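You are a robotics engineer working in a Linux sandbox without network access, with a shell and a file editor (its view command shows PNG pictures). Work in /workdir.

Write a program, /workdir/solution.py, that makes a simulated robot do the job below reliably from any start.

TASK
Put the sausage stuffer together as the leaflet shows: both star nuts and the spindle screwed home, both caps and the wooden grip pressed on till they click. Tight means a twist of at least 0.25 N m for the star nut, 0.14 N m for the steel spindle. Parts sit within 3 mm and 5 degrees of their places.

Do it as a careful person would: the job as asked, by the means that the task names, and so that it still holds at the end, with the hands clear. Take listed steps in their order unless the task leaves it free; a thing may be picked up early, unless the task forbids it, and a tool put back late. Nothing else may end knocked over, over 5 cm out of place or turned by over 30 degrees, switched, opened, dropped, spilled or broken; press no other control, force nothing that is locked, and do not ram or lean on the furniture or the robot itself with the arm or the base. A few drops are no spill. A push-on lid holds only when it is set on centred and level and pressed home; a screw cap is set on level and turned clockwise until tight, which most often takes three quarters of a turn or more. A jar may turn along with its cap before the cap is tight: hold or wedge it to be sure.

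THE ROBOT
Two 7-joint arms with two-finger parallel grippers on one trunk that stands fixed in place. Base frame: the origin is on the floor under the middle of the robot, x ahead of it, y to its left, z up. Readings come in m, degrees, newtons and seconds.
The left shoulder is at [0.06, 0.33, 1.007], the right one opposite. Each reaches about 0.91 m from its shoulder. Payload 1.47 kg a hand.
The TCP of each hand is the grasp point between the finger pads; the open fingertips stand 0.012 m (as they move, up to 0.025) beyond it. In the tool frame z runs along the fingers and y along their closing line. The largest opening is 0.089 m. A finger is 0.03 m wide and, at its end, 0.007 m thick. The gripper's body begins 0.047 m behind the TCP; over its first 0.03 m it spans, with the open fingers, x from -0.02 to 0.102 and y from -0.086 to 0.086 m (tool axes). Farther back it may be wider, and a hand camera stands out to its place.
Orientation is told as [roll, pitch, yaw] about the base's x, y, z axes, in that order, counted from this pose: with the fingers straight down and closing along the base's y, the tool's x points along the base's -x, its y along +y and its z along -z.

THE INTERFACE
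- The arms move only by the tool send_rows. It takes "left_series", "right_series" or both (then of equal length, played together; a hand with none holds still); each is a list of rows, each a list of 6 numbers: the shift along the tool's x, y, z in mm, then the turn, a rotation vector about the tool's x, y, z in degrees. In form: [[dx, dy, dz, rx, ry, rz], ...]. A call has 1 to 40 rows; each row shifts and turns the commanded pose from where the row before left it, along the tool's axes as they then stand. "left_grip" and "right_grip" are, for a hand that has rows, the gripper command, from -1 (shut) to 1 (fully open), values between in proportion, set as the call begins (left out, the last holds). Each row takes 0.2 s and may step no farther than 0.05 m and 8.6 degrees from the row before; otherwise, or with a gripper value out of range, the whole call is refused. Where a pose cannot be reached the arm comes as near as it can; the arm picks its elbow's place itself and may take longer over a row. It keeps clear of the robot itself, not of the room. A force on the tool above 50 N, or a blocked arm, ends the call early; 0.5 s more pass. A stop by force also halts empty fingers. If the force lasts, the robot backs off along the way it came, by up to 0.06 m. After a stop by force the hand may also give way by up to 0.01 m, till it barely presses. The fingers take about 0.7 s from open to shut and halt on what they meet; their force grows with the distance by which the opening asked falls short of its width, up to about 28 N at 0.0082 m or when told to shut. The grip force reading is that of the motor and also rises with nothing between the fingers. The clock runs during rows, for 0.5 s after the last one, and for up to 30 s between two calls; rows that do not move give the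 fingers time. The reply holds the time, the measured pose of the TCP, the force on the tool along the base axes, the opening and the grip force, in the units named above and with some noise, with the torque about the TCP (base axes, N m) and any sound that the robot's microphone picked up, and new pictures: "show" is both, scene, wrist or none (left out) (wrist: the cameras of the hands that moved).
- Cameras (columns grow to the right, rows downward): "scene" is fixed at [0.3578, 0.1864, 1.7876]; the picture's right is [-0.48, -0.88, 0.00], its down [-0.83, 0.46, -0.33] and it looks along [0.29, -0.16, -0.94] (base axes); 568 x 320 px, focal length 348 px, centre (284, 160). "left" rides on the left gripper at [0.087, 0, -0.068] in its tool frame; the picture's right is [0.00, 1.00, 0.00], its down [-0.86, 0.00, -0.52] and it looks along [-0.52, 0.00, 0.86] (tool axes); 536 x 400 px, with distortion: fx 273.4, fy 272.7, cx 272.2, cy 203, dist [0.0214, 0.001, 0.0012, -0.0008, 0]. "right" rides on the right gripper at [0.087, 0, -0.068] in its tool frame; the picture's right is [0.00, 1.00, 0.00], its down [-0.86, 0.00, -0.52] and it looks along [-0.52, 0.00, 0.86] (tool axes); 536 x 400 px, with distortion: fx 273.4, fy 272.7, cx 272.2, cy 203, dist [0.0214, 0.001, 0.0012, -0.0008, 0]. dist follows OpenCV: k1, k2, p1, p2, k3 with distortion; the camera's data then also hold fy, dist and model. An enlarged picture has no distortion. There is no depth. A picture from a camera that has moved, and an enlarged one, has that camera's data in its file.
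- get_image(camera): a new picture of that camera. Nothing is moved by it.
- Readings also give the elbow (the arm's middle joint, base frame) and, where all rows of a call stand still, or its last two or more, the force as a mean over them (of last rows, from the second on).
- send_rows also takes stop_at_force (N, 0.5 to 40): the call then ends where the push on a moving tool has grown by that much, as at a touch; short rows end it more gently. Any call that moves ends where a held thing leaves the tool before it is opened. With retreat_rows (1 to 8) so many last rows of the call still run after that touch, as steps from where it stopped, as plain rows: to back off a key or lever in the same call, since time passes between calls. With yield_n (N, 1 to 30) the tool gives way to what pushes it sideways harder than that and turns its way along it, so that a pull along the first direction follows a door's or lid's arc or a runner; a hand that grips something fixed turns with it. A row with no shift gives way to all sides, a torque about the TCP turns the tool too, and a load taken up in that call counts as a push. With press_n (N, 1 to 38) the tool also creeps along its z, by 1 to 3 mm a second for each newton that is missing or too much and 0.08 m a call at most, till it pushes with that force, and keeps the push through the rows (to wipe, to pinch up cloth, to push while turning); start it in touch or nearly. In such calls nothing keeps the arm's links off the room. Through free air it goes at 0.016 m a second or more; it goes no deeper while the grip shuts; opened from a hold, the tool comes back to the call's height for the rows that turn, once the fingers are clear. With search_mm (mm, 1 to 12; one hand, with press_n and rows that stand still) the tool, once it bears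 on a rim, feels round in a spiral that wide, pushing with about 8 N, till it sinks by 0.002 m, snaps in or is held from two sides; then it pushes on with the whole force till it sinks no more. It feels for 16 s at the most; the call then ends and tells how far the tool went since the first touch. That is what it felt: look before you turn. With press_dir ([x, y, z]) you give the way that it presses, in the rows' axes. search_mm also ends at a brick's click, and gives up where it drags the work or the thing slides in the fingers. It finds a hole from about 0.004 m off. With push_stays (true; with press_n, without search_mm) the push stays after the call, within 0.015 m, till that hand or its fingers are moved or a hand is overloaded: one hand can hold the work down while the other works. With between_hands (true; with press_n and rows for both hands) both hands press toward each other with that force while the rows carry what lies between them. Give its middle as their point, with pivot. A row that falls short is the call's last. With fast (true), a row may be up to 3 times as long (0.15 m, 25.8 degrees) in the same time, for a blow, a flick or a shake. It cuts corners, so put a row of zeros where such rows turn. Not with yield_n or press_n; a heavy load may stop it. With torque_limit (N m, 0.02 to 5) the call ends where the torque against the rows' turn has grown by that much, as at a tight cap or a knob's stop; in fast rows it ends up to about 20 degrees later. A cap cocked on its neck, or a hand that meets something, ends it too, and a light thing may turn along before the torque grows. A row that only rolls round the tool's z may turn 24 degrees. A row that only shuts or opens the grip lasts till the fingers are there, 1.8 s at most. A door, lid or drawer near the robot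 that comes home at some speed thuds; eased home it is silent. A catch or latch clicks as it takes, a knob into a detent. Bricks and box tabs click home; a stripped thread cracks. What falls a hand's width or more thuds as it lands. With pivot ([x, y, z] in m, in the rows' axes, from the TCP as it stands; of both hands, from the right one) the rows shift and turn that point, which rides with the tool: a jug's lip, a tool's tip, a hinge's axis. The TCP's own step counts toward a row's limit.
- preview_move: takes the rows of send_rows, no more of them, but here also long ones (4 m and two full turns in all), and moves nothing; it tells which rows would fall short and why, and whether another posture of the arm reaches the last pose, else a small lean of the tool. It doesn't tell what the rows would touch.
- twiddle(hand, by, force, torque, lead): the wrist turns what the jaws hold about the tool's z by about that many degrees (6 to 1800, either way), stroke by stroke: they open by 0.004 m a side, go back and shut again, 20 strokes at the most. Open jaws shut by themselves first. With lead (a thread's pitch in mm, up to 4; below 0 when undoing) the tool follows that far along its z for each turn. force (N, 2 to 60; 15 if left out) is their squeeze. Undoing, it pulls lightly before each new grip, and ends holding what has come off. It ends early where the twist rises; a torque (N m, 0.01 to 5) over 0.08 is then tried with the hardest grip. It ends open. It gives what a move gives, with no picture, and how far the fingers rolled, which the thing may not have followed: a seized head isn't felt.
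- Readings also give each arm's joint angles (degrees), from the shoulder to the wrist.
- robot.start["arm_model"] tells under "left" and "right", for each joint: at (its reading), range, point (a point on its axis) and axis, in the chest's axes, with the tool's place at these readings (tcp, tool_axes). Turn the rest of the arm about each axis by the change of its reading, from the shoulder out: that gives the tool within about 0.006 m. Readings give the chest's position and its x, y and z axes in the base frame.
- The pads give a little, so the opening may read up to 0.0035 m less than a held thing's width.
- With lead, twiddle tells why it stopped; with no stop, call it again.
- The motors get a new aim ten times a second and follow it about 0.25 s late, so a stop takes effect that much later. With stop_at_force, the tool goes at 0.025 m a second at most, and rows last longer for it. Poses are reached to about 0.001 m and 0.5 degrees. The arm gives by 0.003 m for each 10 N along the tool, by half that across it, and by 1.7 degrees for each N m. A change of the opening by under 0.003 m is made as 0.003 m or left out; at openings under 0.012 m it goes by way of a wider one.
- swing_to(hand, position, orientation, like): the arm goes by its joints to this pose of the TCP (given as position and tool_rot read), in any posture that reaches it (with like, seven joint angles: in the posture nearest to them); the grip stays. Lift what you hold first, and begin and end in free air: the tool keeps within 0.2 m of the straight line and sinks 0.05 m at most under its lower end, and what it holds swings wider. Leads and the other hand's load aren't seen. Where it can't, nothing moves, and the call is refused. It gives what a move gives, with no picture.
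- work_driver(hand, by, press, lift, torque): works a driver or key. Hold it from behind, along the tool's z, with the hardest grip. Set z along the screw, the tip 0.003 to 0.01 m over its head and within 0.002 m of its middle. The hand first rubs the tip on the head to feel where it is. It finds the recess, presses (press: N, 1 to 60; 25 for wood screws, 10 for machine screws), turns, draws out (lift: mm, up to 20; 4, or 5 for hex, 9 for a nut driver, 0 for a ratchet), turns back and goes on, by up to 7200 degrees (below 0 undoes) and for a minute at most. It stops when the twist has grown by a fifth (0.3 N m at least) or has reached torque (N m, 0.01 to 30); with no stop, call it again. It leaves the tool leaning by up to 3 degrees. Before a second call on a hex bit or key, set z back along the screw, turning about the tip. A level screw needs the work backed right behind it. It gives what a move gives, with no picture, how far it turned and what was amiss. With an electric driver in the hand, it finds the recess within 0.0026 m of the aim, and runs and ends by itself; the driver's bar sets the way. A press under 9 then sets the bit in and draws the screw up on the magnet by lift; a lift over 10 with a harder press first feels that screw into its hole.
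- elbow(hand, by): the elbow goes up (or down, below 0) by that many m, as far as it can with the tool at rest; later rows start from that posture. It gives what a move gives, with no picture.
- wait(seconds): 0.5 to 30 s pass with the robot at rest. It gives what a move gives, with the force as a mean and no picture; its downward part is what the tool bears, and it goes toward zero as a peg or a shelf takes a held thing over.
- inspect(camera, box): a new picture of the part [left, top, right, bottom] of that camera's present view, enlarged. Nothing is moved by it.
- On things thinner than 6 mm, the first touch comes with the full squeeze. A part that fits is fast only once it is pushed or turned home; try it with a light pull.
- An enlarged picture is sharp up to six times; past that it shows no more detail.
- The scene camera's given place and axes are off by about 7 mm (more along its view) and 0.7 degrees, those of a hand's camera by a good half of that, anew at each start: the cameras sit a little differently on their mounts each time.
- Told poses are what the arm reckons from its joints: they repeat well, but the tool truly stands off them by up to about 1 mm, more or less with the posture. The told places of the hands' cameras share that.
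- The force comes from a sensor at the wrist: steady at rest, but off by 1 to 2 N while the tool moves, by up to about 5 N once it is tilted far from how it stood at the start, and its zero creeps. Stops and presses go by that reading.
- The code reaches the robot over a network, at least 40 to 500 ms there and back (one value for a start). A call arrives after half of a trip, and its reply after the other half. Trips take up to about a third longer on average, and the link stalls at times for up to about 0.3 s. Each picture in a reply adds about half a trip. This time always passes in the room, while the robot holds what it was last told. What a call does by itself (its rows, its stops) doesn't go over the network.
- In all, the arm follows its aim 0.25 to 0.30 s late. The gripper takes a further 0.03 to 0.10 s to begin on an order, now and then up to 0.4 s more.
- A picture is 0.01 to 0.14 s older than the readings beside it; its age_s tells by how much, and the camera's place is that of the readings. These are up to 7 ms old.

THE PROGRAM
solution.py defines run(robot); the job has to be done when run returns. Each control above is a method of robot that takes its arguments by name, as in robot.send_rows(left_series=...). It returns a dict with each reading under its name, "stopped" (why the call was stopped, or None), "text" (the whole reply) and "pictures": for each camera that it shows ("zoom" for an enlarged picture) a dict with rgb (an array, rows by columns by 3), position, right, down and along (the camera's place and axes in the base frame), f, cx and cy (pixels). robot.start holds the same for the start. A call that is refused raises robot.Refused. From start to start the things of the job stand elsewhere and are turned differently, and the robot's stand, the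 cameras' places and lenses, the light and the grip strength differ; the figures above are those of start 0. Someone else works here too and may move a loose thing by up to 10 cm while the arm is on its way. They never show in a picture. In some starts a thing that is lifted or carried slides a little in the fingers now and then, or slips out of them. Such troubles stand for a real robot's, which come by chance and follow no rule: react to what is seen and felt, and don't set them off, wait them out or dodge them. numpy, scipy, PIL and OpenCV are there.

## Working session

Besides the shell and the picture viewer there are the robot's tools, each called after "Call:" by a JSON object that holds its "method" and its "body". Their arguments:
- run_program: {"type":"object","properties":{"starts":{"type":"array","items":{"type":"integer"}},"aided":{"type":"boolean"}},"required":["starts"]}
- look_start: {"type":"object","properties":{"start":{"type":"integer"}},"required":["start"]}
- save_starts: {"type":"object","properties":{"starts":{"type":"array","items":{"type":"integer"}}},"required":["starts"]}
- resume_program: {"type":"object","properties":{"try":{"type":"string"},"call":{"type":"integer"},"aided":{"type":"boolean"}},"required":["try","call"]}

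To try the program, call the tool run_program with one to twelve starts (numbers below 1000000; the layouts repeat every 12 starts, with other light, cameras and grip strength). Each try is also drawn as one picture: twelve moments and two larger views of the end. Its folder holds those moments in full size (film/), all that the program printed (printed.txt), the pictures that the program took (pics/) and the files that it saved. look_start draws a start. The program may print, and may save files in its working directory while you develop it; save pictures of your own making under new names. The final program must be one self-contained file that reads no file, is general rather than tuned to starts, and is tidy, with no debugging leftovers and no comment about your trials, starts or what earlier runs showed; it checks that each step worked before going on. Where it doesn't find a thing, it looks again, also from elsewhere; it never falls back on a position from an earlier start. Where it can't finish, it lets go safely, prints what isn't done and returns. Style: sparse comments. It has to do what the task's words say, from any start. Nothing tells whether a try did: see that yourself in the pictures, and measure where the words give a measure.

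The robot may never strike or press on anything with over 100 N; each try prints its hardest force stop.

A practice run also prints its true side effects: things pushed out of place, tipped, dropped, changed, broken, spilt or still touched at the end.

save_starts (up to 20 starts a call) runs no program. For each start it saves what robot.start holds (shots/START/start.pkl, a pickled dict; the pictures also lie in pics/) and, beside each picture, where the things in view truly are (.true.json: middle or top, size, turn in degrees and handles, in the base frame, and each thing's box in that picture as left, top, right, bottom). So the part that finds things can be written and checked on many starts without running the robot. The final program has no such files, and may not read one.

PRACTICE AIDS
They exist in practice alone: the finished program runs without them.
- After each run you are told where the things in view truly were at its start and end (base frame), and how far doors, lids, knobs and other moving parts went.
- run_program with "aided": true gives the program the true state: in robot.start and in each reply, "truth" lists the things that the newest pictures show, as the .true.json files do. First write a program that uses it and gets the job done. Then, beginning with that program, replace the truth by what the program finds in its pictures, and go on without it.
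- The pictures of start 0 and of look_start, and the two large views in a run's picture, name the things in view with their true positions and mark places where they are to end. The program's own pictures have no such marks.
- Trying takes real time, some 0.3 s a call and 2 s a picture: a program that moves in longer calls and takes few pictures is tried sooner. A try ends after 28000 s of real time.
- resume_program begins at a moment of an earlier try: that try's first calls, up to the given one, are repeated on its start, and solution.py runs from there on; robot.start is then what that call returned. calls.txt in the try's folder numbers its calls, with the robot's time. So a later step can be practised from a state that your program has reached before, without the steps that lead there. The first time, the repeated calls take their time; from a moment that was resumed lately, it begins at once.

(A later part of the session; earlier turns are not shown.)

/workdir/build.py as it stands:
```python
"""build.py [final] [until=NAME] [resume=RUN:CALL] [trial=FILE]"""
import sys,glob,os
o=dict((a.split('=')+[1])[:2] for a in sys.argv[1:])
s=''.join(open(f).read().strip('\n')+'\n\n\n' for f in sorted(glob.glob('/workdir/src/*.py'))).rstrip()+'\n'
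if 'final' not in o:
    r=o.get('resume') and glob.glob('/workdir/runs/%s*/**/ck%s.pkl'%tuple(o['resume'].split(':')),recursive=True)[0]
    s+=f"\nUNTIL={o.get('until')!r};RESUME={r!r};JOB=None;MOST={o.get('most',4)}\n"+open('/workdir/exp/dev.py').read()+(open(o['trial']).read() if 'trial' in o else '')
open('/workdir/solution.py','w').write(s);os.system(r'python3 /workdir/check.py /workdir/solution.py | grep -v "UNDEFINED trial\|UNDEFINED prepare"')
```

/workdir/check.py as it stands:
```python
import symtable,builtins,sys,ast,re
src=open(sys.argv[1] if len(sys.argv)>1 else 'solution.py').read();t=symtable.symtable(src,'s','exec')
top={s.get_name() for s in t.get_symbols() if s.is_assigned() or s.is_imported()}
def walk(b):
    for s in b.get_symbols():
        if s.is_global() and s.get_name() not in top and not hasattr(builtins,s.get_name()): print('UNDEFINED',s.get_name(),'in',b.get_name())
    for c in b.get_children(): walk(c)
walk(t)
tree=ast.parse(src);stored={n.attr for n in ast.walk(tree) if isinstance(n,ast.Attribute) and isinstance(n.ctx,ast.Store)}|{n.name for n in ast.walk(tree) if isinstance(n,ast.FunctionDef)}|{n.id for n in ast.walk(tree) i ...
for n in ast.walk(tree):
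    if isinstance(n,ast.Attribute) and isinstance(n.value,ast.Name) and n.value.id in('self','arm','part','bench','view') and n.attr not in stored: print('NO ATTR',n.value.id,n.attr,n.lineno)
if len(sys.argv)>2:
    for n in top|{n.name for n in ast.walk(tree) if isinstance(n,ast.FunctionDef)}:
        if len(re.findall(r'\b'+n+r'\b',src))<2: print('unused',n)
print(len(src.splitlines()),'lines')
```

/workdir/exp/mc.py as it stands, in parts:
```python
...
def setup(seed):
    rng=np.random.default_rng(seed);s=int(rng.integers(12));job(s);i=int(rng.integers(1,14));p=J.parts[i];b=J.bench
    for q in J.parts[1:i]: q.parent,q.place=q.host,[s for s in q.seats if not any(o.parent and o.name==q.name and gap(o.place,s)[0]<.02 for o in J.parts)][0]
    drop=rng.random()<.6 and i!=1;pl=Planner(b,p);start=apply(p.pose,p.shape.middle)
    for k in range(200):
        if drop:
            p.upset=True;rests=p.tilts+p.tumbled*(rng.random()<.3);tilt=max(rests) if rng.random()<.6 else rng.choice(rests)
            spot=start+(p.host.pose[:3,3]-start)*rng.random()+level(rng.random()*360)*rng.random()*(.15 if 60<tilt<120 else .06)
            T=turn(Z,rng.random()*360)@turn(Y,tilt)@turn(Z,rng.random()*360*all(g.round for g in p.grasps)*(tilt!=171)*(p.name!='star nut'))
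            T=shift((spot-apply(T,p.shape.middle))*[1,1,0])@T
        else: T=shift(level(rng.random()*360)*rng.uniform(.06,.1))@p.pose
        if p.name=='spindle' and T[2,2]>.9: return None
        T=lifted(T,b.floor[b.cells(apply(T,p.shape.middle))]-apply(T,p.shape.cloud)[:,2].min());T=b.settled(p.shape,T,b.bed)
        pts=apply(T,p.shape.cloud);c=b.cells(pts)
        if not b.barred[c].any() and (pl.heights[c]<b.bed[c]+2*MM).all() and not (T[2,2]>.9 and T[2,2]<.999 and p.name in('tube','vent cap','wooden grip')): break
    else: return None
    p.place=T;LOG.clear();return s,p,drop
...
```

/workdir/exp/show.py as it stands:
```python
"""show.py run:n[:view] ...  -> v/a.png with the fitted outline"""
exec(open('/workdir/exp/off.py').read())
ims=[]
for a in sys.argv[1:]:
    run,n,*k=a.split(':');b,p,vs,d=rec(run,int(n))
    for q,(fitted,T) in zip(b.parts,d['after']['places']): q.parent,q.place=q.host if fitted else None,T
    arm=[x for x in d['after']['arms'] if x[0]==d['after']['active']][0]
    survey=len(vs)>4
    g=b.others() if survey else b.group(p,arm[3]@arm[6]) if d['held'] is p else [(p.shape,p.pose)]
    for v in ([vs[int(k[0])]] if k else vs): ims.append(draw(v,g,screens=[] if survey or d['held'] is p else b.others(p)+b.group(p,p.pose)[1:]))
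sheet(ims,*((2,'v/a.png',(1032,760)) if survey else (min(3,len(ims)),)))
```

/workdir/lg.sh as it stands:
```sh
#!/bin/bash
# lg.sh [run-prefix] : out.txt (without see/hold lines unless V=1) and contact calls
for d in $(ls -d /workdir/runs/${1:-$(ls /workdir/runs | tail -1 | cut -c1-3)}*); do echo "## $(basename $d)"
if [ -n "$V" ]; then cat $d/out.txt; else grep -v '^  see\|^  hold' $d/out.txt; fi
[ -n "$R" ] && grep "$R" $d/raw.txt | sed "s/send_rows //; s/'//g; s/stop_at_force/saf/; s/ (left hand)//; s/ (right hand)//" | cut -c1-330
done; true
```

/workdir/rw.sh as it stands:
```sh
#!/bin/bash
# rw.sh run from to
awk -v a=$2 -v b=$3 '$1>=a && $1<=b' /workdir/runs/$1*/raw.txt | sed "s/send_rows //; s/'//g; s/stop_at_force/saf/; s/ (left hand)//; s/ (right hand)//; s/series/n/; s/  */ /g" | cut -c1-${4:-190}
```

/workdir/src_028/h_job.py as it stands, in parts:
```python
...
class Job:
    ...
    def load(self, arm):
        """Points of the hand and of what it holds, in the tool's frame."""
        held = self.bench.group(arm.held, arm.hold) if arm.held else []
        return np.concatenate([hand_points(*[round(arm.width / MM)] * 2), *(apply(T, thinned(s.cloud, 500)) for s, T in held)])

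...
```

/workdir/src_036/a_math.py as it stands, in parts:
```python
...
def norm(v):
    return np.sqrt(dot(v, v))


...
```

```bash
cd /workdir && V=1 ./lg.sh 036_start211 | awk '/fit spindle/,0' | cut -c1-200 | grep -v "^mount" | head -90; V=1 ./lg.sh 036_start206 | awk '/fit spindle/,/fit handwheel/' | cut -c1-200 | head -14
```

```text
== ck 711 fit spindle [2061s]
  see spindle r74 0.46 0.40 [ 0.3 -4.9  0.8] err [-0.4  0.8 -0.1] tilt 82.8/82 yaw 115.2/-94
 pick spindle right cost 6.2 tilt 23 call 718
  see spindle r75 0.48 0.44 [-0.1 -0.1 -0. ] err [-1.1  0.9 -0.1] tilt 82.8/82 yaw 115.0/-94
  hold r76 0.47 w30.7 [ 5.8 -0.4 11.1] [0.9 0.7 0.5] err [-0.9  0.4 -0.3] tilt 82.0/82 yaw 117.8/-95
TROUBLE the spindle slid in the fingers pick:1691 < fit:1901
== ck 732 trouble [2096s]
  hold r77 0.49 w30.7 [ 0.  -0.2 -0. ] [ 0.1 -0.   0.1] err [-1.2  0.3 -0.3] tilt 82.1/82 yaw 120.9/-92
 set_down 733 6 
 let_go 732 7 
survey r78 missing [] off []
== ck 776 fit spindle [2167s]
  see spindle r79 0.46 0.33 [-0.3  0.8 -2.1] err [-0.4  0.8  0. ] tilt 82.8/82 yaw 114.2/-92
 pick spindle left cost 5.1 tilt 23 call 783
  see spindle r80 0.49 0.38 [ 0.1 -0.  -0. ] err [-0.2  1.   0. ] tilt 82.8/82 yaw 114.3/-92
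  hold r81 0.51 w30.7 [ 0.5  0.2 -0.3] [ 0.2  0.4 -0.2] err [-0.6  0.3 -0.3] tilt 82.3/82 yaw 116.1/-92
  hold r82 0.58 w30.7 [-0.1 -0.2 -0.4] [ 0.1 -0.2  0.1] err [0.6 1.1 1.2] tilt 0.2/0 yaw -105.3/-15
  hold r83 0.58 w30.7 [ 0.7 -0.1 -0.7] [ 0.2 -0.1  0.1] err [0.5 0.8 1.7] tilt 0.1/0 yaw -105.2/-15
  see crossbar r84 0.77 0.72 [-0.1 -0.  -0. ] err [ 0.1  0.1 -0.4] tilt 0.1/0 yaw 164.6/75
== ck 810 insert spindle [2246s]
 lower calls 810 1 off [-0.1  0.7 12.2]
  see spindle r85 0.58 0.58 [0.2 0.6 0. ] err [ 0.2  0.2 -0.2] tilt 0.1/0 yaw -105.1/-15
 tighten 863 11 False
 tighten 917 5 True
 screw 813 111 
 over spindle r86 views 2 sup 0.48 dz -0.8 err [ 0.1 -0.4 -0.2] tilt 0.1/0 yaw -14.6/-15
== ck 930 fit handwheel [2599s]
  see handwheel r87 0.65 0.64 [ 0.2  0.1 -0.2] err [-0.1 -0.1 -0.3] tilt 0.0/0 yaw -88.4/-88
 pick handwheel left cost 0.3 tilt 10 call 936
  see handwheel r88 0.64 0.53 [-0. -0. -0.] err [ 0.1 -0.  -0.3] tilt 0.0/0 yaw -88.2/-88
  hold r89 0.62 w5.9 [ 0.1  0.  -0.1] [-0.   0.2 -0. ] err [ 0.5  0.6 -0.3] tilt 0.2/0 yaw -88.3/-88
  hold r90 0.64 w5.9 [0.1 0.1 0.7] [ 0.6 -0.3  0.3] err [ 0.7  0.7 -0.9] tilt 0.8/0 yaw 165.2/166
  hold r91 0.65 w5.9 [-0.  -0.2  0.2] [-0.  -0.  -0.1] err [ 0.5  0.  -1.1] tilt 0.2/1 yaw 166.5/167
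  see spindle r92 0.47 0.42 [ 0.2  0.2 -0. ] err [ 0.3  0.2 -0.2] tilt 0.1/0 yaw -14.1/-15
== ck 961 insert handwheel [2658s]
 lower calls 961 1 off [-0.  -0.2  0.7]
 over handwheel r93 views 2 sup 0.63 dz 0.7 err [ 0.4  0.2 -1.4] tilt 0.1/0 yaw 161.0/161
== ck 970 fit red cap [2672s]
  see red cap r94 0.62 0.62 [ 0.7  0.2 -0.1] err [1.2 0.6 0.4] tilt 86.7/86 yaw -149.1/-89
 pick red cap right cost 5.4 tilt 7 call 976
  see red cap r95 0.52 0.49 [-0.   0.2 -0. ] err [-0.2  0.3  0.4] tilt 86.7/86 yaw -149.2/-89
  hold r96 0.42 w21.8 [-0.4 -0.1  0.9] [0.  0.3 0.7] err [-0.6 -0.1 -0.2] tilt 86.5/86 yaw -151.9/-93
TROUBLE the red cap slipped out of the fingers read:836 < run:863 < move:876 < glide:879 < travel:1502 < approach:1577 < offer:1760 < fit:1902
== ck 994 trouble [2722s]
 let_go 994 2 
survey r97 missing [] off []
== ck 1033 fit red cap [2772s]
  see red cap r98 0.62 0.53 [0.9 0.  0.2] err [ 0.4  0.4 -3.6] tilt 179.8/0 yaw 114.9/-140
 pick red cap right cost 24.0 tilt 60 call 1039
 swing right 1043 1 True
  see red cap r99 0.63 0.60 [-0.2  0.1  0. ] err [-0.7  0.8 -3.6] tilt 179.8/0 yaw 115.7/-140
  hold r100 0.62 w21.5 [-0.2 -0.1 -0.3] [ 0.2 -0.2  0.5] err [-0.   0.8 -3.8] tilt 179.6/0 yaw 115.3/-140
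TROUBLE the red cap slipped out of the fingers read:836 < run:863 < move:876 < glide:879 < travel:1502 < set_down:1700 < carry:1721 < plan:1753 < fit:1900
== ck 1058 trouble [2853s]
 let_go 1058 2 
survey r101 missing [] off []
== ck 1097 fit red cap [2911s]
  see red cap r102 0.73 0.73 [-0.  0. -0.] err [-0.3  0.2 -0.1] tilt 180.0/180 yaw -61.3/-124
 pick red cap right cost 22.1 tilt 60 call 1104
  see red cap r103 0.76 0.76 [ 0.   0.1 -0. ] err [-0.2 -0.  -0.1] tilt 180.0/180 yaw -62.6/-124
  hold r104 0.63 w21.1 [ 0.  -0.   0.4] [-0.   0.2  0.7] err [ 0.4  0.3 -0.9] tilt 179.4/179 yaw -63.0/-124
  hold r105 0.75 w21.1 [-0.4  0.   0.3] [ 0.  -0.1  0.4] err [-0.1  1.1 -0.6] tilt 86.1/86 yaw 90.7/177
 set_down 1118 6 
  see red cap r106 0.64 0.64 [-2.1 -0.4 -3.2] err [-0.3  0.4 -0.1] tilt 89.8/90 yaw 176.9/-179
 pick red cap right cost 5.8 tilt 10 call 1130
  see red cap r107 0.48 0.43 [-0.4  0.2 -0. ] err [-0.5  0.1 -0.2] tilt 89.8/90 yaw 176.9/-179
  hold r108 0.49 w21.5 [-0.7 -0.  -0.4] [-0.  -0.2 -0.1] err [-0.3 -0.2 -0.2] tilt 90.0/90 yaw -179.2/-179
  hold r109 0.55 w21.5 [-0.1  0.   0.1] [-0.  -0.1 -0. ] err [0.  0.  0.6] tilt 0.1/0 yaw -14.1/39
  hold r110 0.55 w21.5 [-0.3 -0.   0.2] [-0.  -0.  -0.3] err [ 0.2  0.2 -1. ] tilt 0.2/0 yaw -14.0/39
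  see spindle r111 0.55 0.55 [-0.4  0.   0. ] err [-0.   0.3 -0.2] tilt 0.1/0 yaw -13.7/-15
== ck 1156 insert red cap [3054s]
 lower calls 1156 1 off [ 0.1 -0.2  2.1]
 press 1157 6 10.6
 over red cap r112 views 2 sup 0.61 dz 1.0 err [ 0.   0.3 -0.9] tilt 0.1/0 yaw -13.9/40
== ck 1171 fit wooden grip [3080s]
  see wooden grip r113 0.63 0.63 [ 0.1  0.4 -0. ] err [-0.1  0.5 -0. ] tilt 0.0/0 yaw 8.4/-106
 pick wooden grip left cost 1.4 tilt 30 call 1177
  see wooden grip r114 0.62 0.62 [-0.2 -0.1 -0. ] err [ 0.7  0.1 -0. ] tilt 0.0/0 yaw 9.8/-106
  hold r115 0.57 w20.4 [-0.8 -0.   0.7] [ 0.1 -0.7  0.5] err [ 0.2 -0.3  0.8] tilt 0.6/1 yaw 9.5/-106
  hold r116 0.74 w20.4 [-0.8 -0.1  0.8] [0.1 0.2 0.2] err [ 0.5  0.4 -0.4] tilt 0.2/0 yaw 26.1/-90
  hold r117 0.73 w20.4 [-0.3 -0.   0.4] [ 0.1  0.2 -0. ] err [ 0.5  0.2 -0.8] tilt 0.4/0 yaw 26.2/-90
  see handwheel r118 0.60 0.60 [ 0.  -0.2  0. ] err [ 0.4  0.3 -1.4] tilt 0.1/0 yaw 160.9/161
== ck 1204 insert wooden grip [3152s]
 lower calls 1204 1 off [-0.2 -0.6  1.5]
 press 1205 8 15.1
 over wooden grip r119 views 2 sup 0.62 dz 1.8 err [ 1.2  1.2 -1.3] tilt 0.1/0 yaw 30.8/-90
 let_go 1221 1 
LEFT []
end call 1223 [3188s, cpu 288s, 459 MB]
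== ck 757 fit spindle [2162s]
  see spindle r73 0.28 0.16 [  52.3 -124.8  -20.4] err [ -39.3 -253.6   -1.5] tilt 70.4/82 yaw -177.2/78
 pick spindle right cost 6.5 tilt 25 call 765
  see spindle r74 0.13 0.10 [0. 0. 0.] err [ -39.3 -253.6   -1.5] tilt 70.4/82 yaw -177.2/78
TROUBLE the spindle is not where it was measure:1612 < approach:1581 < hover:1666 < straddle:1670 < pick:1684 < fit:1901
== ck 772 trouble [2187s]
 let_go 772 1 
mount right [ 2.5 -2.  -2.2] [ 1.4 -1.3 -0.5] 0.92
mount left [-0.1  3.9 -0.8] [-0.3 -5.9  6.2] 0.90
survey r75 missing [] off []
== ck 810 fit spindle [2245s]
  see spindle r76 0.42 0.39 [-4.8  1.4  0.1] err [ 0.4  0.5 -0.2] tilt 82.4/82 yaw 80.3/78
 pick spindle right cost 12.8 tilt 38 call 817
  see spindle r77 0.47 0.47 [-0.1 -0.1 -0. ] err [ 0.4  0.7 -0.1] tilt 82.4/82 yaw 80.2/78
```

```bash
cd /workdir; git status 2>/dev/null | head -1; grep -c "0, 5, 9, 12" src/c_parts.py solution.py; grep -h "^survey" runs/036_start206/out.txt runs/034_start194/out.txt | cut -c1-300; grep -H "^survey" runs/03[26]*/out.txt | grep -v "missing \[\] off \[\]" | cut -c1-330; ls runs/036_start206/*survey*
```

```text
src/c_parts.py:1
solution.py:1
survey r1 missing [] off []
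survey r75 missing [] off []
survey r97 missing [] off []
survey r1 missing [] off []
survey r73 missing [] off []
runs/032_start185/out.txt:survey r1 missing [] off [('vent cap', 'err [2.6 4.7 6.2] tilt 86.5/0 yaw -123.0/-127')]
runs/036_start206/r001_survey.pkl
runs/036_start206/r075_survey.pkl
runs/036_start206/r097_survey.pkl
```

```bash
cd /workdir && export OMP_NUM_THREADS=1 OPENBLAS_NUM_THREADS=1 && cat > exp/track.py <<'E'
"""track.py run name : how a thing's true place changed over the records"""
import sys,glob,pickle,numpy as np
last=None
for f in sorted(glob.glob(f'/workdir/runs/{sys.argv[1]}*/r[0-9]*.pkl')):
    d=pickle.load(open(f,'rb'))
    for u in d['truth']:
        if sys.argv[2] in u['name']:
            c=np.array(u['centre'])
            if last is None or np.linalg.norm(c-last)>.002: print(f.split('/')[-1],'part',d['part'],'call',d['after']['n'],(c*1e3).round(),u['tilt'],u['yaw']);last=c
E
python3 exp/track.py 036_start206 spindle; python3 exp/show.py 036_start206:73; grep -c . runs/034_start194/out.txt; grep -B3 -A3 "spindle is not" runs/034_start194/out.txt | cut -c1-200
```

```text
r001_survey.pkl part 0 call 43 [ 765. -297.  741.] 82 5.0
r038_hold.pkl part 5 call 275 [ 805. -108.  733.] 82 78.0
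r078_hold.pkl part 10 call 831 [ 805. -109.  758.] 82 81.0
r079_hold.pkl part 10 call 834 [579.  43. 766.] 83 104.0
r080_see.pkl part 10 call 843 [565.  40. 733.] 82 13.0
r082_hold.pkl part 10 call 857 [565.  39. 758.] 82 13.0
r083_hold.pkl part 10 call 860 [ 788.  143. 1005.] 1 -52.0
r084_hold.pkl part 10 call 865 [780. 124. 986.] 3 -32.0
r086_see.pkl part 10 call 880 [780. 125. 888.] 0 -15.0
r087_over.pkl part 10 call 1002 [780. 125. 878.] 0 -15.0
190
 over star nut r71 views 2 sup 0.53 dz 0.0 
== ck 736 fit spindle [1545s]
  see spindle r72 0.31 0.15 [0. 0. 0.] 
TROUBLE the spindle is not where it was measure:1597 < approach:1566 < examine:1575 < fit:1873
== ck 744 trouble [1561s]
 let_go 744 1 
mount right [ 2.   3.  -0.8] [-10.4   2.6   3.7] 0.92
```

View /workdir/v/a.png

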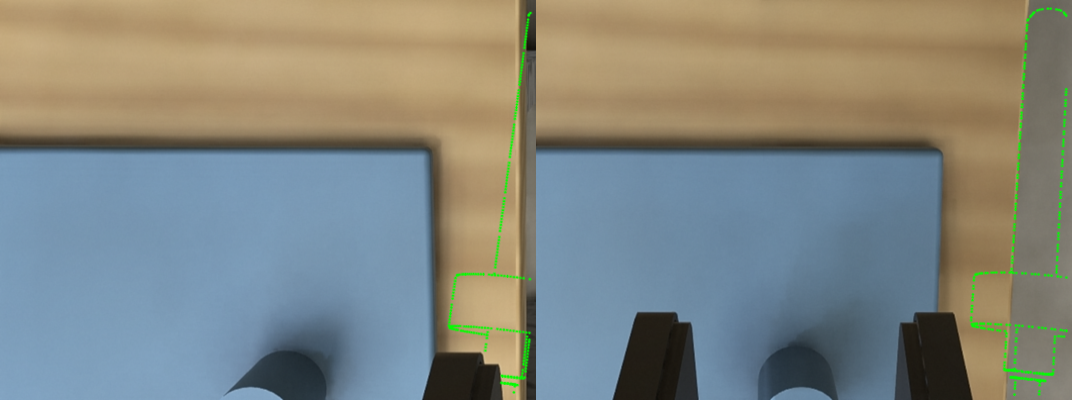

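```bash
cd /workdir && V=1 ./lg.sh 036_start206 | awk '/fit canister/,/fit crossbar/' | cut -c1-160 | grep -v "^mount" | head -70; python3 - <<'E'
import glob,pickle,numpy as np
for f in sorted(glob.glob('/workdir/runs/036_start206/r0[0-3]*.pkl')):
    d=pickle.load(open(f,'rb'))
    print(f[-14:-4],[( (np.array(u['centre'])*1e3).round(1).tolist(),u['yaw']) for u in d['truth'] if 'spindle' in u['name']],end='; ')
E
ls runs/036_start206/film; ls shots/2 shots/2/pics
```

```text
== ck 43 fit canister [286s]
  see canister r2 0.42 0.41 [-0.7  0.1  0.1] err [-0.4  0.4  0. ] tilt 0.0/0 yaw -89.8/-90
 pick canister left cost 2.8 tilt 15 call 49
  see canister r3 0.45 0.38 [0.2 0.1 0. ] err [-0.4  0.3  0. ] tilt 0.0/0 yaw -89.6/-90
  hold r4 0.48 w85.6 [ 0.8  0.  -0.5] [ 0.   0.2 -0.2] err [-0.5  0.3 -0.7] tilt 0.1/0 yaw -89.7/-90
  hold r5 0.46 w85.6 [-0.1  0.3  0.1] [ 0.1 -0.   0.1] err [-1.3 -0.2 -0.3] tilt 0.3/0 yaw -91.2/-91
  hold r6 0.49 w85.6 [-0.  -0.  -0.2] [ 0.1  0.1 -0. ] err [-0.9 -0.3 -0.1] tilt 0.3/0 yaw -90.6/-91
  see base r7 0.70 0.58 [-0.1 -0.1 -0. ] err [ 0.1  0.2 -0.7] tilt 0.1/0 yaw -90.8/-91
== ck 74 insert canister [375s]
 lower calls 74 1 off [1.5 0.3 0.2]
 over canister r8 views 2 sup 0.47 dz 0.4 err [-2.3 -0.9 -0.3] tilt 0.1/0 yaw -90.3/-91
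== ck 83 fit nozzle [389s]
  see nozzle r9 0.75 0.75 [0.2 0.1 0.1] err [-0.1  0.2 -0.8] tilt 96.0/6 yaw -41.1/-128
 pick nozzle left cost 1.1 tilt 6 call 89
  see nozzle r10 0.68 0.68 [-0.2 -0.1 -0. ] err [-0.4  0.2 -0.8] tilt 95.9/6 yaw -41.2/-128
  hold r11 0.69 w20.4 [-0.3 -0.1  0.7] [ 0.4 -0.5  0.1] err [ 0.1  0.3 -1.4] tilt 95.4/6 yaw -38.8/-128
  hold r12 0.60 w20.4 [-0.4  0.1  0.4] [ 0.1 -0.2  0. ] err [-0.8  0.2 -1.6] tilt 89.8/1 yaw 163.8/-91
  hold r13 0.58 w20.4 [-0.1  0.1  0.3] [ 0. -0. -0.] err [-0.6  0.3 -1.8] tilt 90.0/1 yaw -165.4/-91
  see canister r14 0.44 0.32 [0.  0.1 0. ] err [-1.3 -0.6 -0.3] tilt 0.1/0 yaw -91.0/-91
== ck 114 insert nozzle [453s]
  hold r15 0.69 w20.4 [-0.1 -0.1  0.3] [-0.  -0.1  0. ] err [-1.1  0.3 -1.9] tilt 89.8/1 yaw -175.9/-91
 lower calls 114 10 off [ 0.5 -0.1 -2.7]
 over nozzle r16 views 2 sup 0.61 dz -2.9 err [-2.1  0.3  0.9] tilt 89.9/2 yaw 154.8/-91
== ck 132 fit vent cap [485s]
  see piston r17 0.66 0.58 [ 0.5 -0.4  0.1] err [ 0.7 -0.2  0.2] tilt 9.1/10 yaw 84.6/84
 pick piston left cost 0.1 tilt 9 call 138
  see piston r18 0.51 0.51 [ 0.1 -0.   0. ] err [ 0.5 -0.2  0.2] tilt 9.1/10 yaw 84.3/84
  hold r19 0.55 w26.4 [0.1 0.  0.2] [ 0.  -1.3 -0.1] err [-0.1  0.1 -0.2] tilt 10.5/10 yaw 84.4/84
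  hold r20 0.57 w26.4 [-0.2 -0.1  0.3] [ 0.1  0.  -0.1] err [ 0.9 -0.4 -0.1] tilt 0.4/1 yaw 150.1/150
 set_down 152 6 
  see piston r21 0.71 0.71 [ 0.3 -0.1 -0.1] err [ 0.6 -0.5 -0.1] tilt 0.0/0 yaw 150.0/150
  see vent cap r22 0.71 0.68 [-0.2  0.5  1.9] err [ 0.3  0.7 -0. ] tilt 0.0/0 yaw 1.0/-84
 pick vent cap right cost 1.4 tilt 0 call 171
  see vent cap r23 0.78 0.71 [ 0.1  0.  -0. ] err [ 0.3  0.3 -0. ] tilt 0.0/0 yaw 7.3/-84
  hold r24 0.65 w13.7 [-0.2  0.   0.3] [ 0.  -0.2 -0. ] err [0.9 0.1 0. ] tilt 0.2/0 yaw 7.2/-84
  hold r25 0.64 w13.7 [-0.2 -0.   0.2] [ 0.   0.2 -0. ] err [ 0.6  0.3 -0.6] tilt 0.3/0 yaw -15.0/-106
  hold r26 0.67 w13.7 [-0.3 -0.   0.3] [-0.   0.4  0. ] err [ 0.   0.1 -0.7] tilt 0.6/0 yaw -15.5/-106
  see piston r27 0.69 0.69 [-0.  -0.1  0. ] err [ 0.6 -0.4 -0.1] tilt 0.0/0 yaw 149.7/150
== ck 196 insert vent cap [623s]
 lower calls 196 1 off [0.1 0.9 0.7]
 press 197 5 9.6
 over vent cap r28 views 2 sup 0.64 dz -1.5 err [-0.7 -0.8 -0.1] tilt 0.0/0 yaw -15.0/-106
== ck 210 fit piston [643s]
  see piston r29 0.74 0.74 [ 0.7  0.6 -0. ] err [ 0.3  0.2 -0.1] tilt 0.0/0 yaw 149.1/149
 pick piston left cost 2.4 tilt 30 call 218
  see piston r30 0.66 0.63 [ 0.   0.1 -0. ] err [ 0.   0.4 -0.1] tilt 0.0/0 yaw 149.1/149
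  hold r31 0.59 w28.1 [-0.2  0.   0.6] [-0.2 -0.  -0.1] err [-0.2  0.3 -0.7] tilt 0.3/0 yaw 149.3/149
  hold r32 0.56 w28.1 [ 0.1  0.  -0.1] [0.  0.2 0.1] err [-0.1  0.  -0.6] tilt 0.3/1 yaw -91.3/-91
  hold r33 0.56 w28.1 [-0.1 -0.1  0.3] [ 0.2 -0.   0.2] err [ 0.5  0.1 -0.4] tilt 0.2/1 yaw -91.1/-91
  see canister r34 0.43 0.39 [ 0.3 -0.1  0. ] err [-0.9  1.  -0.3] tilt 0.1/0 yaw -90.8/-91
== ck 243 insert piston [732s]
 lower calls 243 1 off [ 0.1 -0.1 -0.1]
 over piston r35 views 2 sup 0.54 dz -0.0 err [ 0.5  0.1 -0.2] tilt 0.1/0 yaw -91.3/-91
== ck 252 fit tube [748s]
  see tube r36 0.84 0.84 [-0.1 -0.2 -0.1] err [ 0.7  0.4 -0.1] tilt 0.1/0 yaw -21.6/-89
 pick tube left cost 2.0 tilt 30 call 259
  see tube r37 0.83 0.68 [-0.1  0.  -0. ] err [ 0.3  0.2 -0.1] tilt 0.1/0 yaw -25.4/-89
  hold r38 0.73 w17.5 [ 0.2  0.  -0.5] [-0.   0.2 -0. ] err [ 0.4  0.4 -1.4] tilt 0.1/0 yaw -25.3/-89
  hold r39 0.74 w17.5 [ 0.2 -0.  -0.2] [-0.1 -0.   0.1] err [ 0.7  0.3 -0.6] tilt 0.1/0 yaw -16.2/-80
  hold r40 0.72 w17.5 [-0.  -0.   0.1] [0. 0. 0.] err [ 0.5  0.7 -1. ] tilt 0.1/0 yaw -16.2/-80
  see base r41 0.66 0.50 [-0.1 -0.1 -0. ] err [ 0.5  0.4 -0.8] tilt 0.1/0 yaw -91.0/-91
== ck 286 insert tube [830s]
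 lower calls 286 3 off [-0.5  0.3 -1.2]
 over tube r42 views 2 sup 0.74 dz -0.2 err [ 0.9  0.4 -0.2] tilt 0.1/0 yaw -15.4/-80
== ck 297 fit tube [865s]
  see tube r43 0.83 0.83 [-0.2 -0.2 -0. ] err [ 0.1  0.3 -0.1] tilt 0.1/0 yaw -0.5/-89
 pick tube right cost 3.2 tilt 40 call 304
  see tube r44 0.70 0.68 [-0.2 -0.1 -0. ] err [-0.5  0.  -0.1] tilt 0.1/0 yaw 0.5/-89
  hold r45 0.71 w16.8 [ 0.6 -0.1  0.5] [ 0.   1.3 -0.1] err [0.2 1.6 0.5] tilt 1.3/0 yaw 0.5/-85
  hold r46 0.77 w16.8 [0.3 0.1 0.5] [-0.  -0.2  0.1] err [ 1.5 -0.4 -0.3] tilt 0.0/1 yaw -75.9/-161
001_survey [([765.0, -297.0, 741.0], 5.0)]; 6/r002_see [([765.0, -297.0, 741.0], 5.0)]; 6/r003_see [([765.0, -297.0, 741.0], 5.0)]; /r004_hold [([765.0, -297.0, 741.0], 5.0)]; /r005_hold [([765.0, -297.0, 741.0], 5.0)]; /r006_hold [([765.0, -297.0, 741.0], 5.0)]; 6/r007_see [([765.0, -297.0, 741.0], 5.0)]; /r008_over [([765.0, -297.0, 741.0], 5.0)]; 6/r009_see [([765.0, -297.0, 741.0], 5.0)]; 6/r010_see [([765.0, -297.0, 741.0], 5.0)]; /r011_hold [([765.0, -297.0, 741.0], 5.0)]; /r012_hold [([765.0, -297.0, 741.0], 5.0)]; /r013_hold [([765.0, -297.0, 741.0], 5.0)]; 6/r014_see [([765.0, -297.0, 741.0], 5.0)]; /r015_hold [([765.0, -297.0, 741.0], 5.0)]; /r016_over [([765.0, -297.0, 741.0], 5.0)]; 6/r017_see [([765.0, -297.0, 741.0], 5.0)]; 6/r018_see [([765.0, -297.0, 741.0], 5.0)]; /r019_hold [([765.0, -297.0, 741.0], 5.0)]; /r020_hold [([765.0, -297.0, 741.0], 5.0)]; 6/r021_see [([765.0, -297.0, 741.0], 5.0)]; 6/r022_see [([765.0, -297.0, 741.0], 5.0)]; 6/r023_see [([765.0, -297.0, 741.0], 5.0)]; /r024_hold [([765.0, -297.0, 741.0], 5.0)]; /r025_hold [([765.0, -297.0, 741.0], 5.0)]; /r026_hold [([765.0, -297.0, 741.0], 5.0)]; 6/r027_see [([765.0, -297.0, 741.0], 5.0)]; /r028_over [([765.0, -297.0, 741.0], 5.0)]; 6/r029_see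 [([765.0, -297.0, 741.0], 5.0)]; 6/r030_see [([765.0, -297.0, 741.0], 5.0)]; /r031_hold [([765.0, -297.0, 741.0], 5.0)]; /r032_hold [([765.0, -297.0, 741.0], 5.0)]; /r033_hold [([765.0, -297.0, 741.0], 5.0)]; 6/r034_see [([765.0, -297.0, 741.0], 5.0)]; /r035_over [([765.0, -297.0, 741.0], 5.0)]; 6/r036_see [([765.0, -297.0, 741.0], 5.0)]; 6/r037_see [([765.0, -297.0, 741.0], 5.0)]; /r038_hold [([805.0, -108.0, 733.0], 78.0)]; /r039_hold [([805.0, -108.0, 733.0], 78.0)]; 00_0s.png
01_53s.png
02_140s.png
03_231s.png
04_371s.png
05_578s.png
06_796s.png
07_1034s.png
08_1282s.png
09_1580s.png
10_1948s.png
11_2327s.png
shots/2:
pics
start.pkl

shots/2/pics:
000_left.json
000_left.png
000_left.true.json
000_right.json
000_right.png
000_right.true.json
000_scene.json
000_scene.png
000_scene.true.json
```

```bash
cd /workdir && python3 - <<'E'
from PIL import Image
import glob
fs=sorted(glob.glob('runs/036_start206/film/*'))[:6]
ims=[Image.open(f) for f in fs];w,h=ims[0].size;print(w,h)
s=Image.new('RGB',(w*3,h*2))
for i,m in enumerate(ims): s.paste(m,(i%3*w,i//3*h))
s.thumbnail((1800,1000));s.save('v/a.png')
E
grep -n "" runs/036_start206/calls.txt | sed -n '130,200p' | cut -c1-60 | awk 'NR%10==0'
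```

```text
640 400
139:139 241.8 s send_rows
149:149 256.5 s wait
159:159 276.4 s send_rows
169:169 301.9 s send_rows
179:179 313.0 s send_rows
189:189 329.7 s wait
199:199 340.9 s send_rows
```

View /workdir/v/a.png

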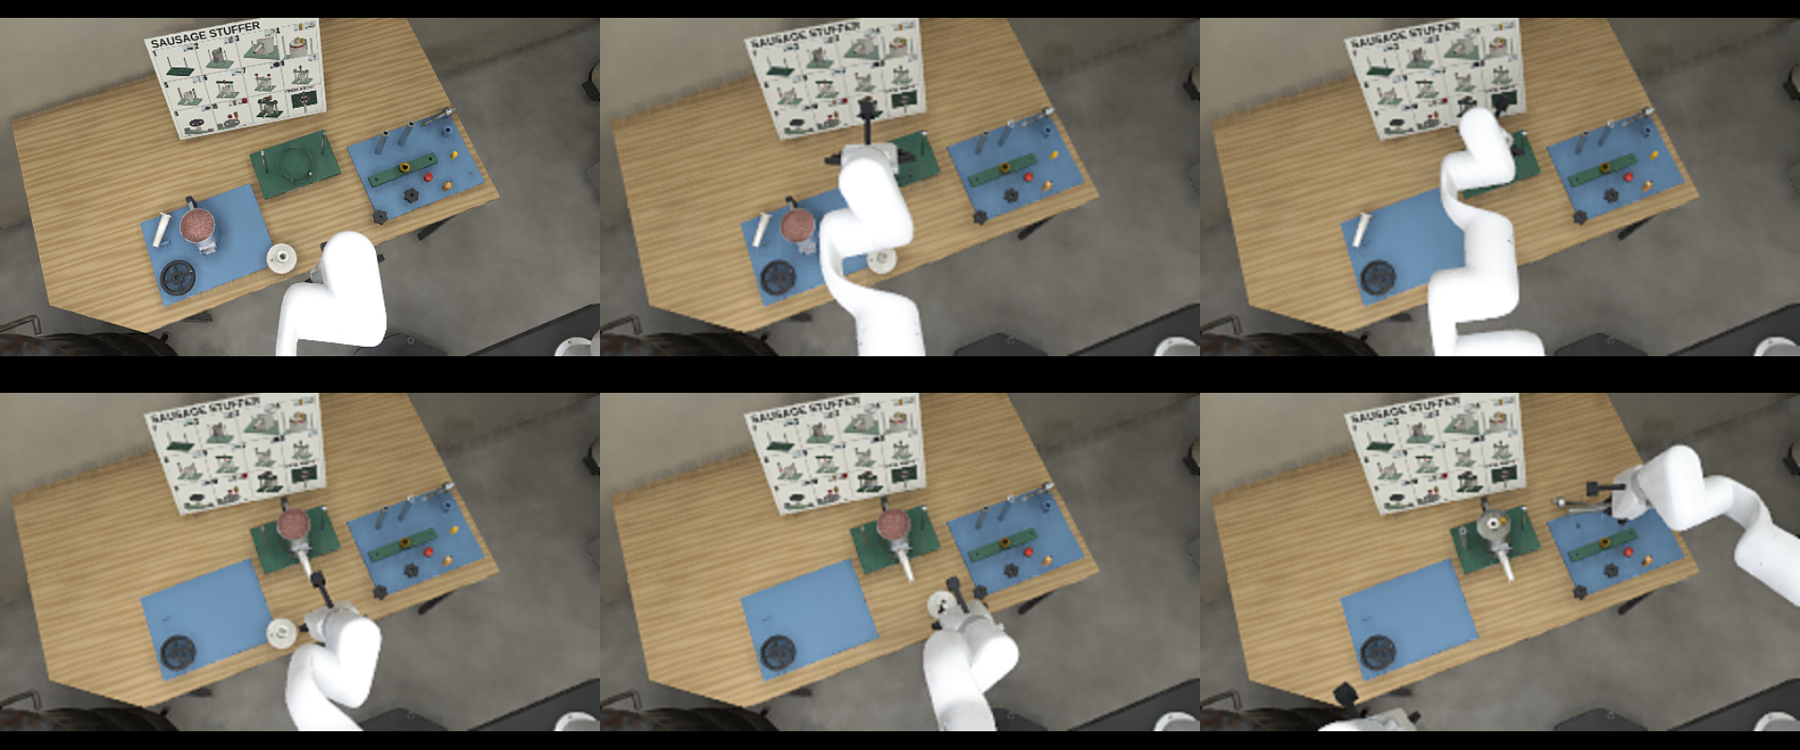

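```bash
cd /workdir && for d in runs/*; do s=${d##*start}; if [ $((s%12)) = 2 ] && [ -f $d/out.txt ]; then echo $d $(grep -c "spindle is not" $d/out.txt) $(grep -c "fit spindle" $d/out.txt); fi; done; for r in $(ls runs | grep -E "start(134|170)$"); do echo $r; python3 exp/track.py $r spindle | head -4; done; ./rw.sh 036_start206 252 276 200; python3 - <<'E'
import glob,pickle,numpy as np
d=pickle.load(open('/workdir/runs/036_start206/r001_survey.pkl','rb'))
for u in d['truth']: print(u['name'],(np.array(u['centre'])*1e3).round(),u.get('yaw'))
E
```

```text
runs/010_start2 0 0
runs/012_start2 0 0
runs/027_start134 0 1
runs/031_start170 1 6
runs/034_start194 1 2
runs/036_start206 1 2
027_start134
r001_survey.pkl part 0 call 45 [ 765. -297.  741.] 82 5.0
r056_hold.pkl part 5 call 314 [ 802. -107.  733.] 82 7.0
r110_hold.pkl part 10 call 836 [ 802. -107.  758.] 82 7.0
r111_hold.pkl part 10 call 839 [621.  38. 745.] 82 84.0
031_start170
r001_survey.pkl part 0 call 44 [ 765. -297.  741.] 82 5.0
r038_hold.pkl part 5 call 274 [ 801. -107.  733.] 82 7.0
253 {n: 38} t436 [ 379.7 447.3 1106.3] F [0.6 0.3 0.2] Mz -0.01 w 37.9 g 0.1 
254 {n: 31} t443 [ 700.6 -191.1 954.7] F [-0.1 -0.1 -0.5] Mz -0.01 w 23.6 g 0.0 
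255 wait {seconds: 0.5} t444 [ 700.3 -191.2 954.7] F [ 0. -0.2 -0.6] Mz 0.0 w 23.6 g 0.1 
257 {n: 8} t446 [ 698.4 -101.2 915.4] F [ 0. -0.3 -0.2] Mz 0.02 w 23.6 g 0.1 
258 wait {seconds: 0.5} t447 [ 698.3 -101.5 915. ] F [ 0. -0.3 -0.3] Mz 0.01 w 23.6 g 0.0 
260 {n: 35} t456 [ 379.7 -447.2 1106.1] F [-0.2 -0.4 0.4] Mz 0.0 w 23.6 g 0.1 
261 {n: 1, grip: -0.37} t457 [ 380.2 446.7 1106.4] F [0.9 0.8 0.3] Mz -0.01 w 28.1 g 0.0 
262 {n: 40} t466 [706.1 -6.8 946.1] F [1.1 0.5 0.6] Mz -0.09 w 28.1 g 0.1 
263 {n: 4} t468 [739.4 -53.5 929.8] F [1.3 0.9 0.9] Mz -0.12 w 28.1 g 0.0 
264 wait {seconds: 0.5} t468 [739.3 -53.2 929.4] F [0.9 0.8 0.5] Mz -0.11 w 28.1 g 0.1 
266 {n: 6} t471 [730.2 -97.4 899.2] F [0.8 0.7 0.5] Mz -0.08 w 28.1 g 0.1 
267 wait {seconds: 0.5} t472 [730.2 -97.4 899.6] F [0.9 0.9 0.4] Mz -0.1 w 28.1 g 0.0 
269 {n: 1} t473 [730.7 -97.9 891.3] F [0.9 1.2 0.7] Mz -0.12 w 28.1 g 0.0 
270 {n: 16, saf: 8} t477 [730.9 -98.2 841.9] F [1.2 1.3 0.6] Mz -0.13 w 28.1 g 0.0 
271 {n: 1, grip: -1.0} t478 [730.8 -98.2 841.7] F [1.2 1.3 0.8] Mz -0.14 w 17.5 g 27.8 
272 wait {seconds: 0.5} t479 [730.9 -98.2 841.7] F [1. 1.2 0.5] Mz -0.13 w 17.5 g 28.2 
273 {n: 6, saf: 14} t481 [730.8 -98.3 866.6] F [ 1. 1.2 -0.1] Mz -0.13 w 17.5 g 27.8 
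274 wait {seconds: 0.5} t482 [731. -98.2 866.9] F [1. 1.2 0.1] Mz -0.13 w 17.5 g 27.8 
276 {n: 29} t489 [ 748.8 178.9 1058.4] F [0.9 1.3 0.1] Mz -0.13 w 17.5 g 28.0 
stuffer base [781. 125. 805.] -91.0
filled canister [695. 412. 778.] -90.0
white nozzle [730. 517. 740.] -128.0
white piston [550. 246. 744.] 84.0
green crossbar [ 658. -142.  744.] -89.0
spacer tube [ 733. -102.  793.] -89.0
spacer tube [ 734. -172.  793.] -89.0
black handwheel [598. 512. 741.] -90.0
star nut [558. -30. 738.] -69.0
star nut [ 583. -131.  738.] -89.0
yellow vent cap [ 647. -288.  741.] -84.0
steel spindle [ 765. -297.  741.] 5.0
red wheel cap [ 615. -197.  737.] 116.0
wooden grip [ 572. -227.  748.] -3.0
canister board [658. 412. 728.] -90.0
leaflet [1026.  178.  853.] -99.0
press parts board [ 664. -182.  739.] -89.0
```

```bash
cd /workdir && export OMP_NUM_THREADS=1 OPENBLAS_NUM_THREADS=1 && sed -i 's/rng=np.random.default_rng(seed);s=int(rng.integers(12));job(s);i=int(rng.integers(1,14));/import os;rng=np.random.default_rng(seed);s=int(rng.integers(12));s=int(rng.choice(eval(os.environ["LAY"]))) if "LAY" in os.environ else s;job(s);i=int(rng.integers(1,14));i=int(os.environ.get("PART",i));/' exp/mc.py && (PART=2 LAY="[5,5,3,11]" nohup nice python3 exp/mc.py 400 450 > v/mc_noz.txt 2>&1 &) ; python3 build.py most=6
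```

```text
2091 lines
```

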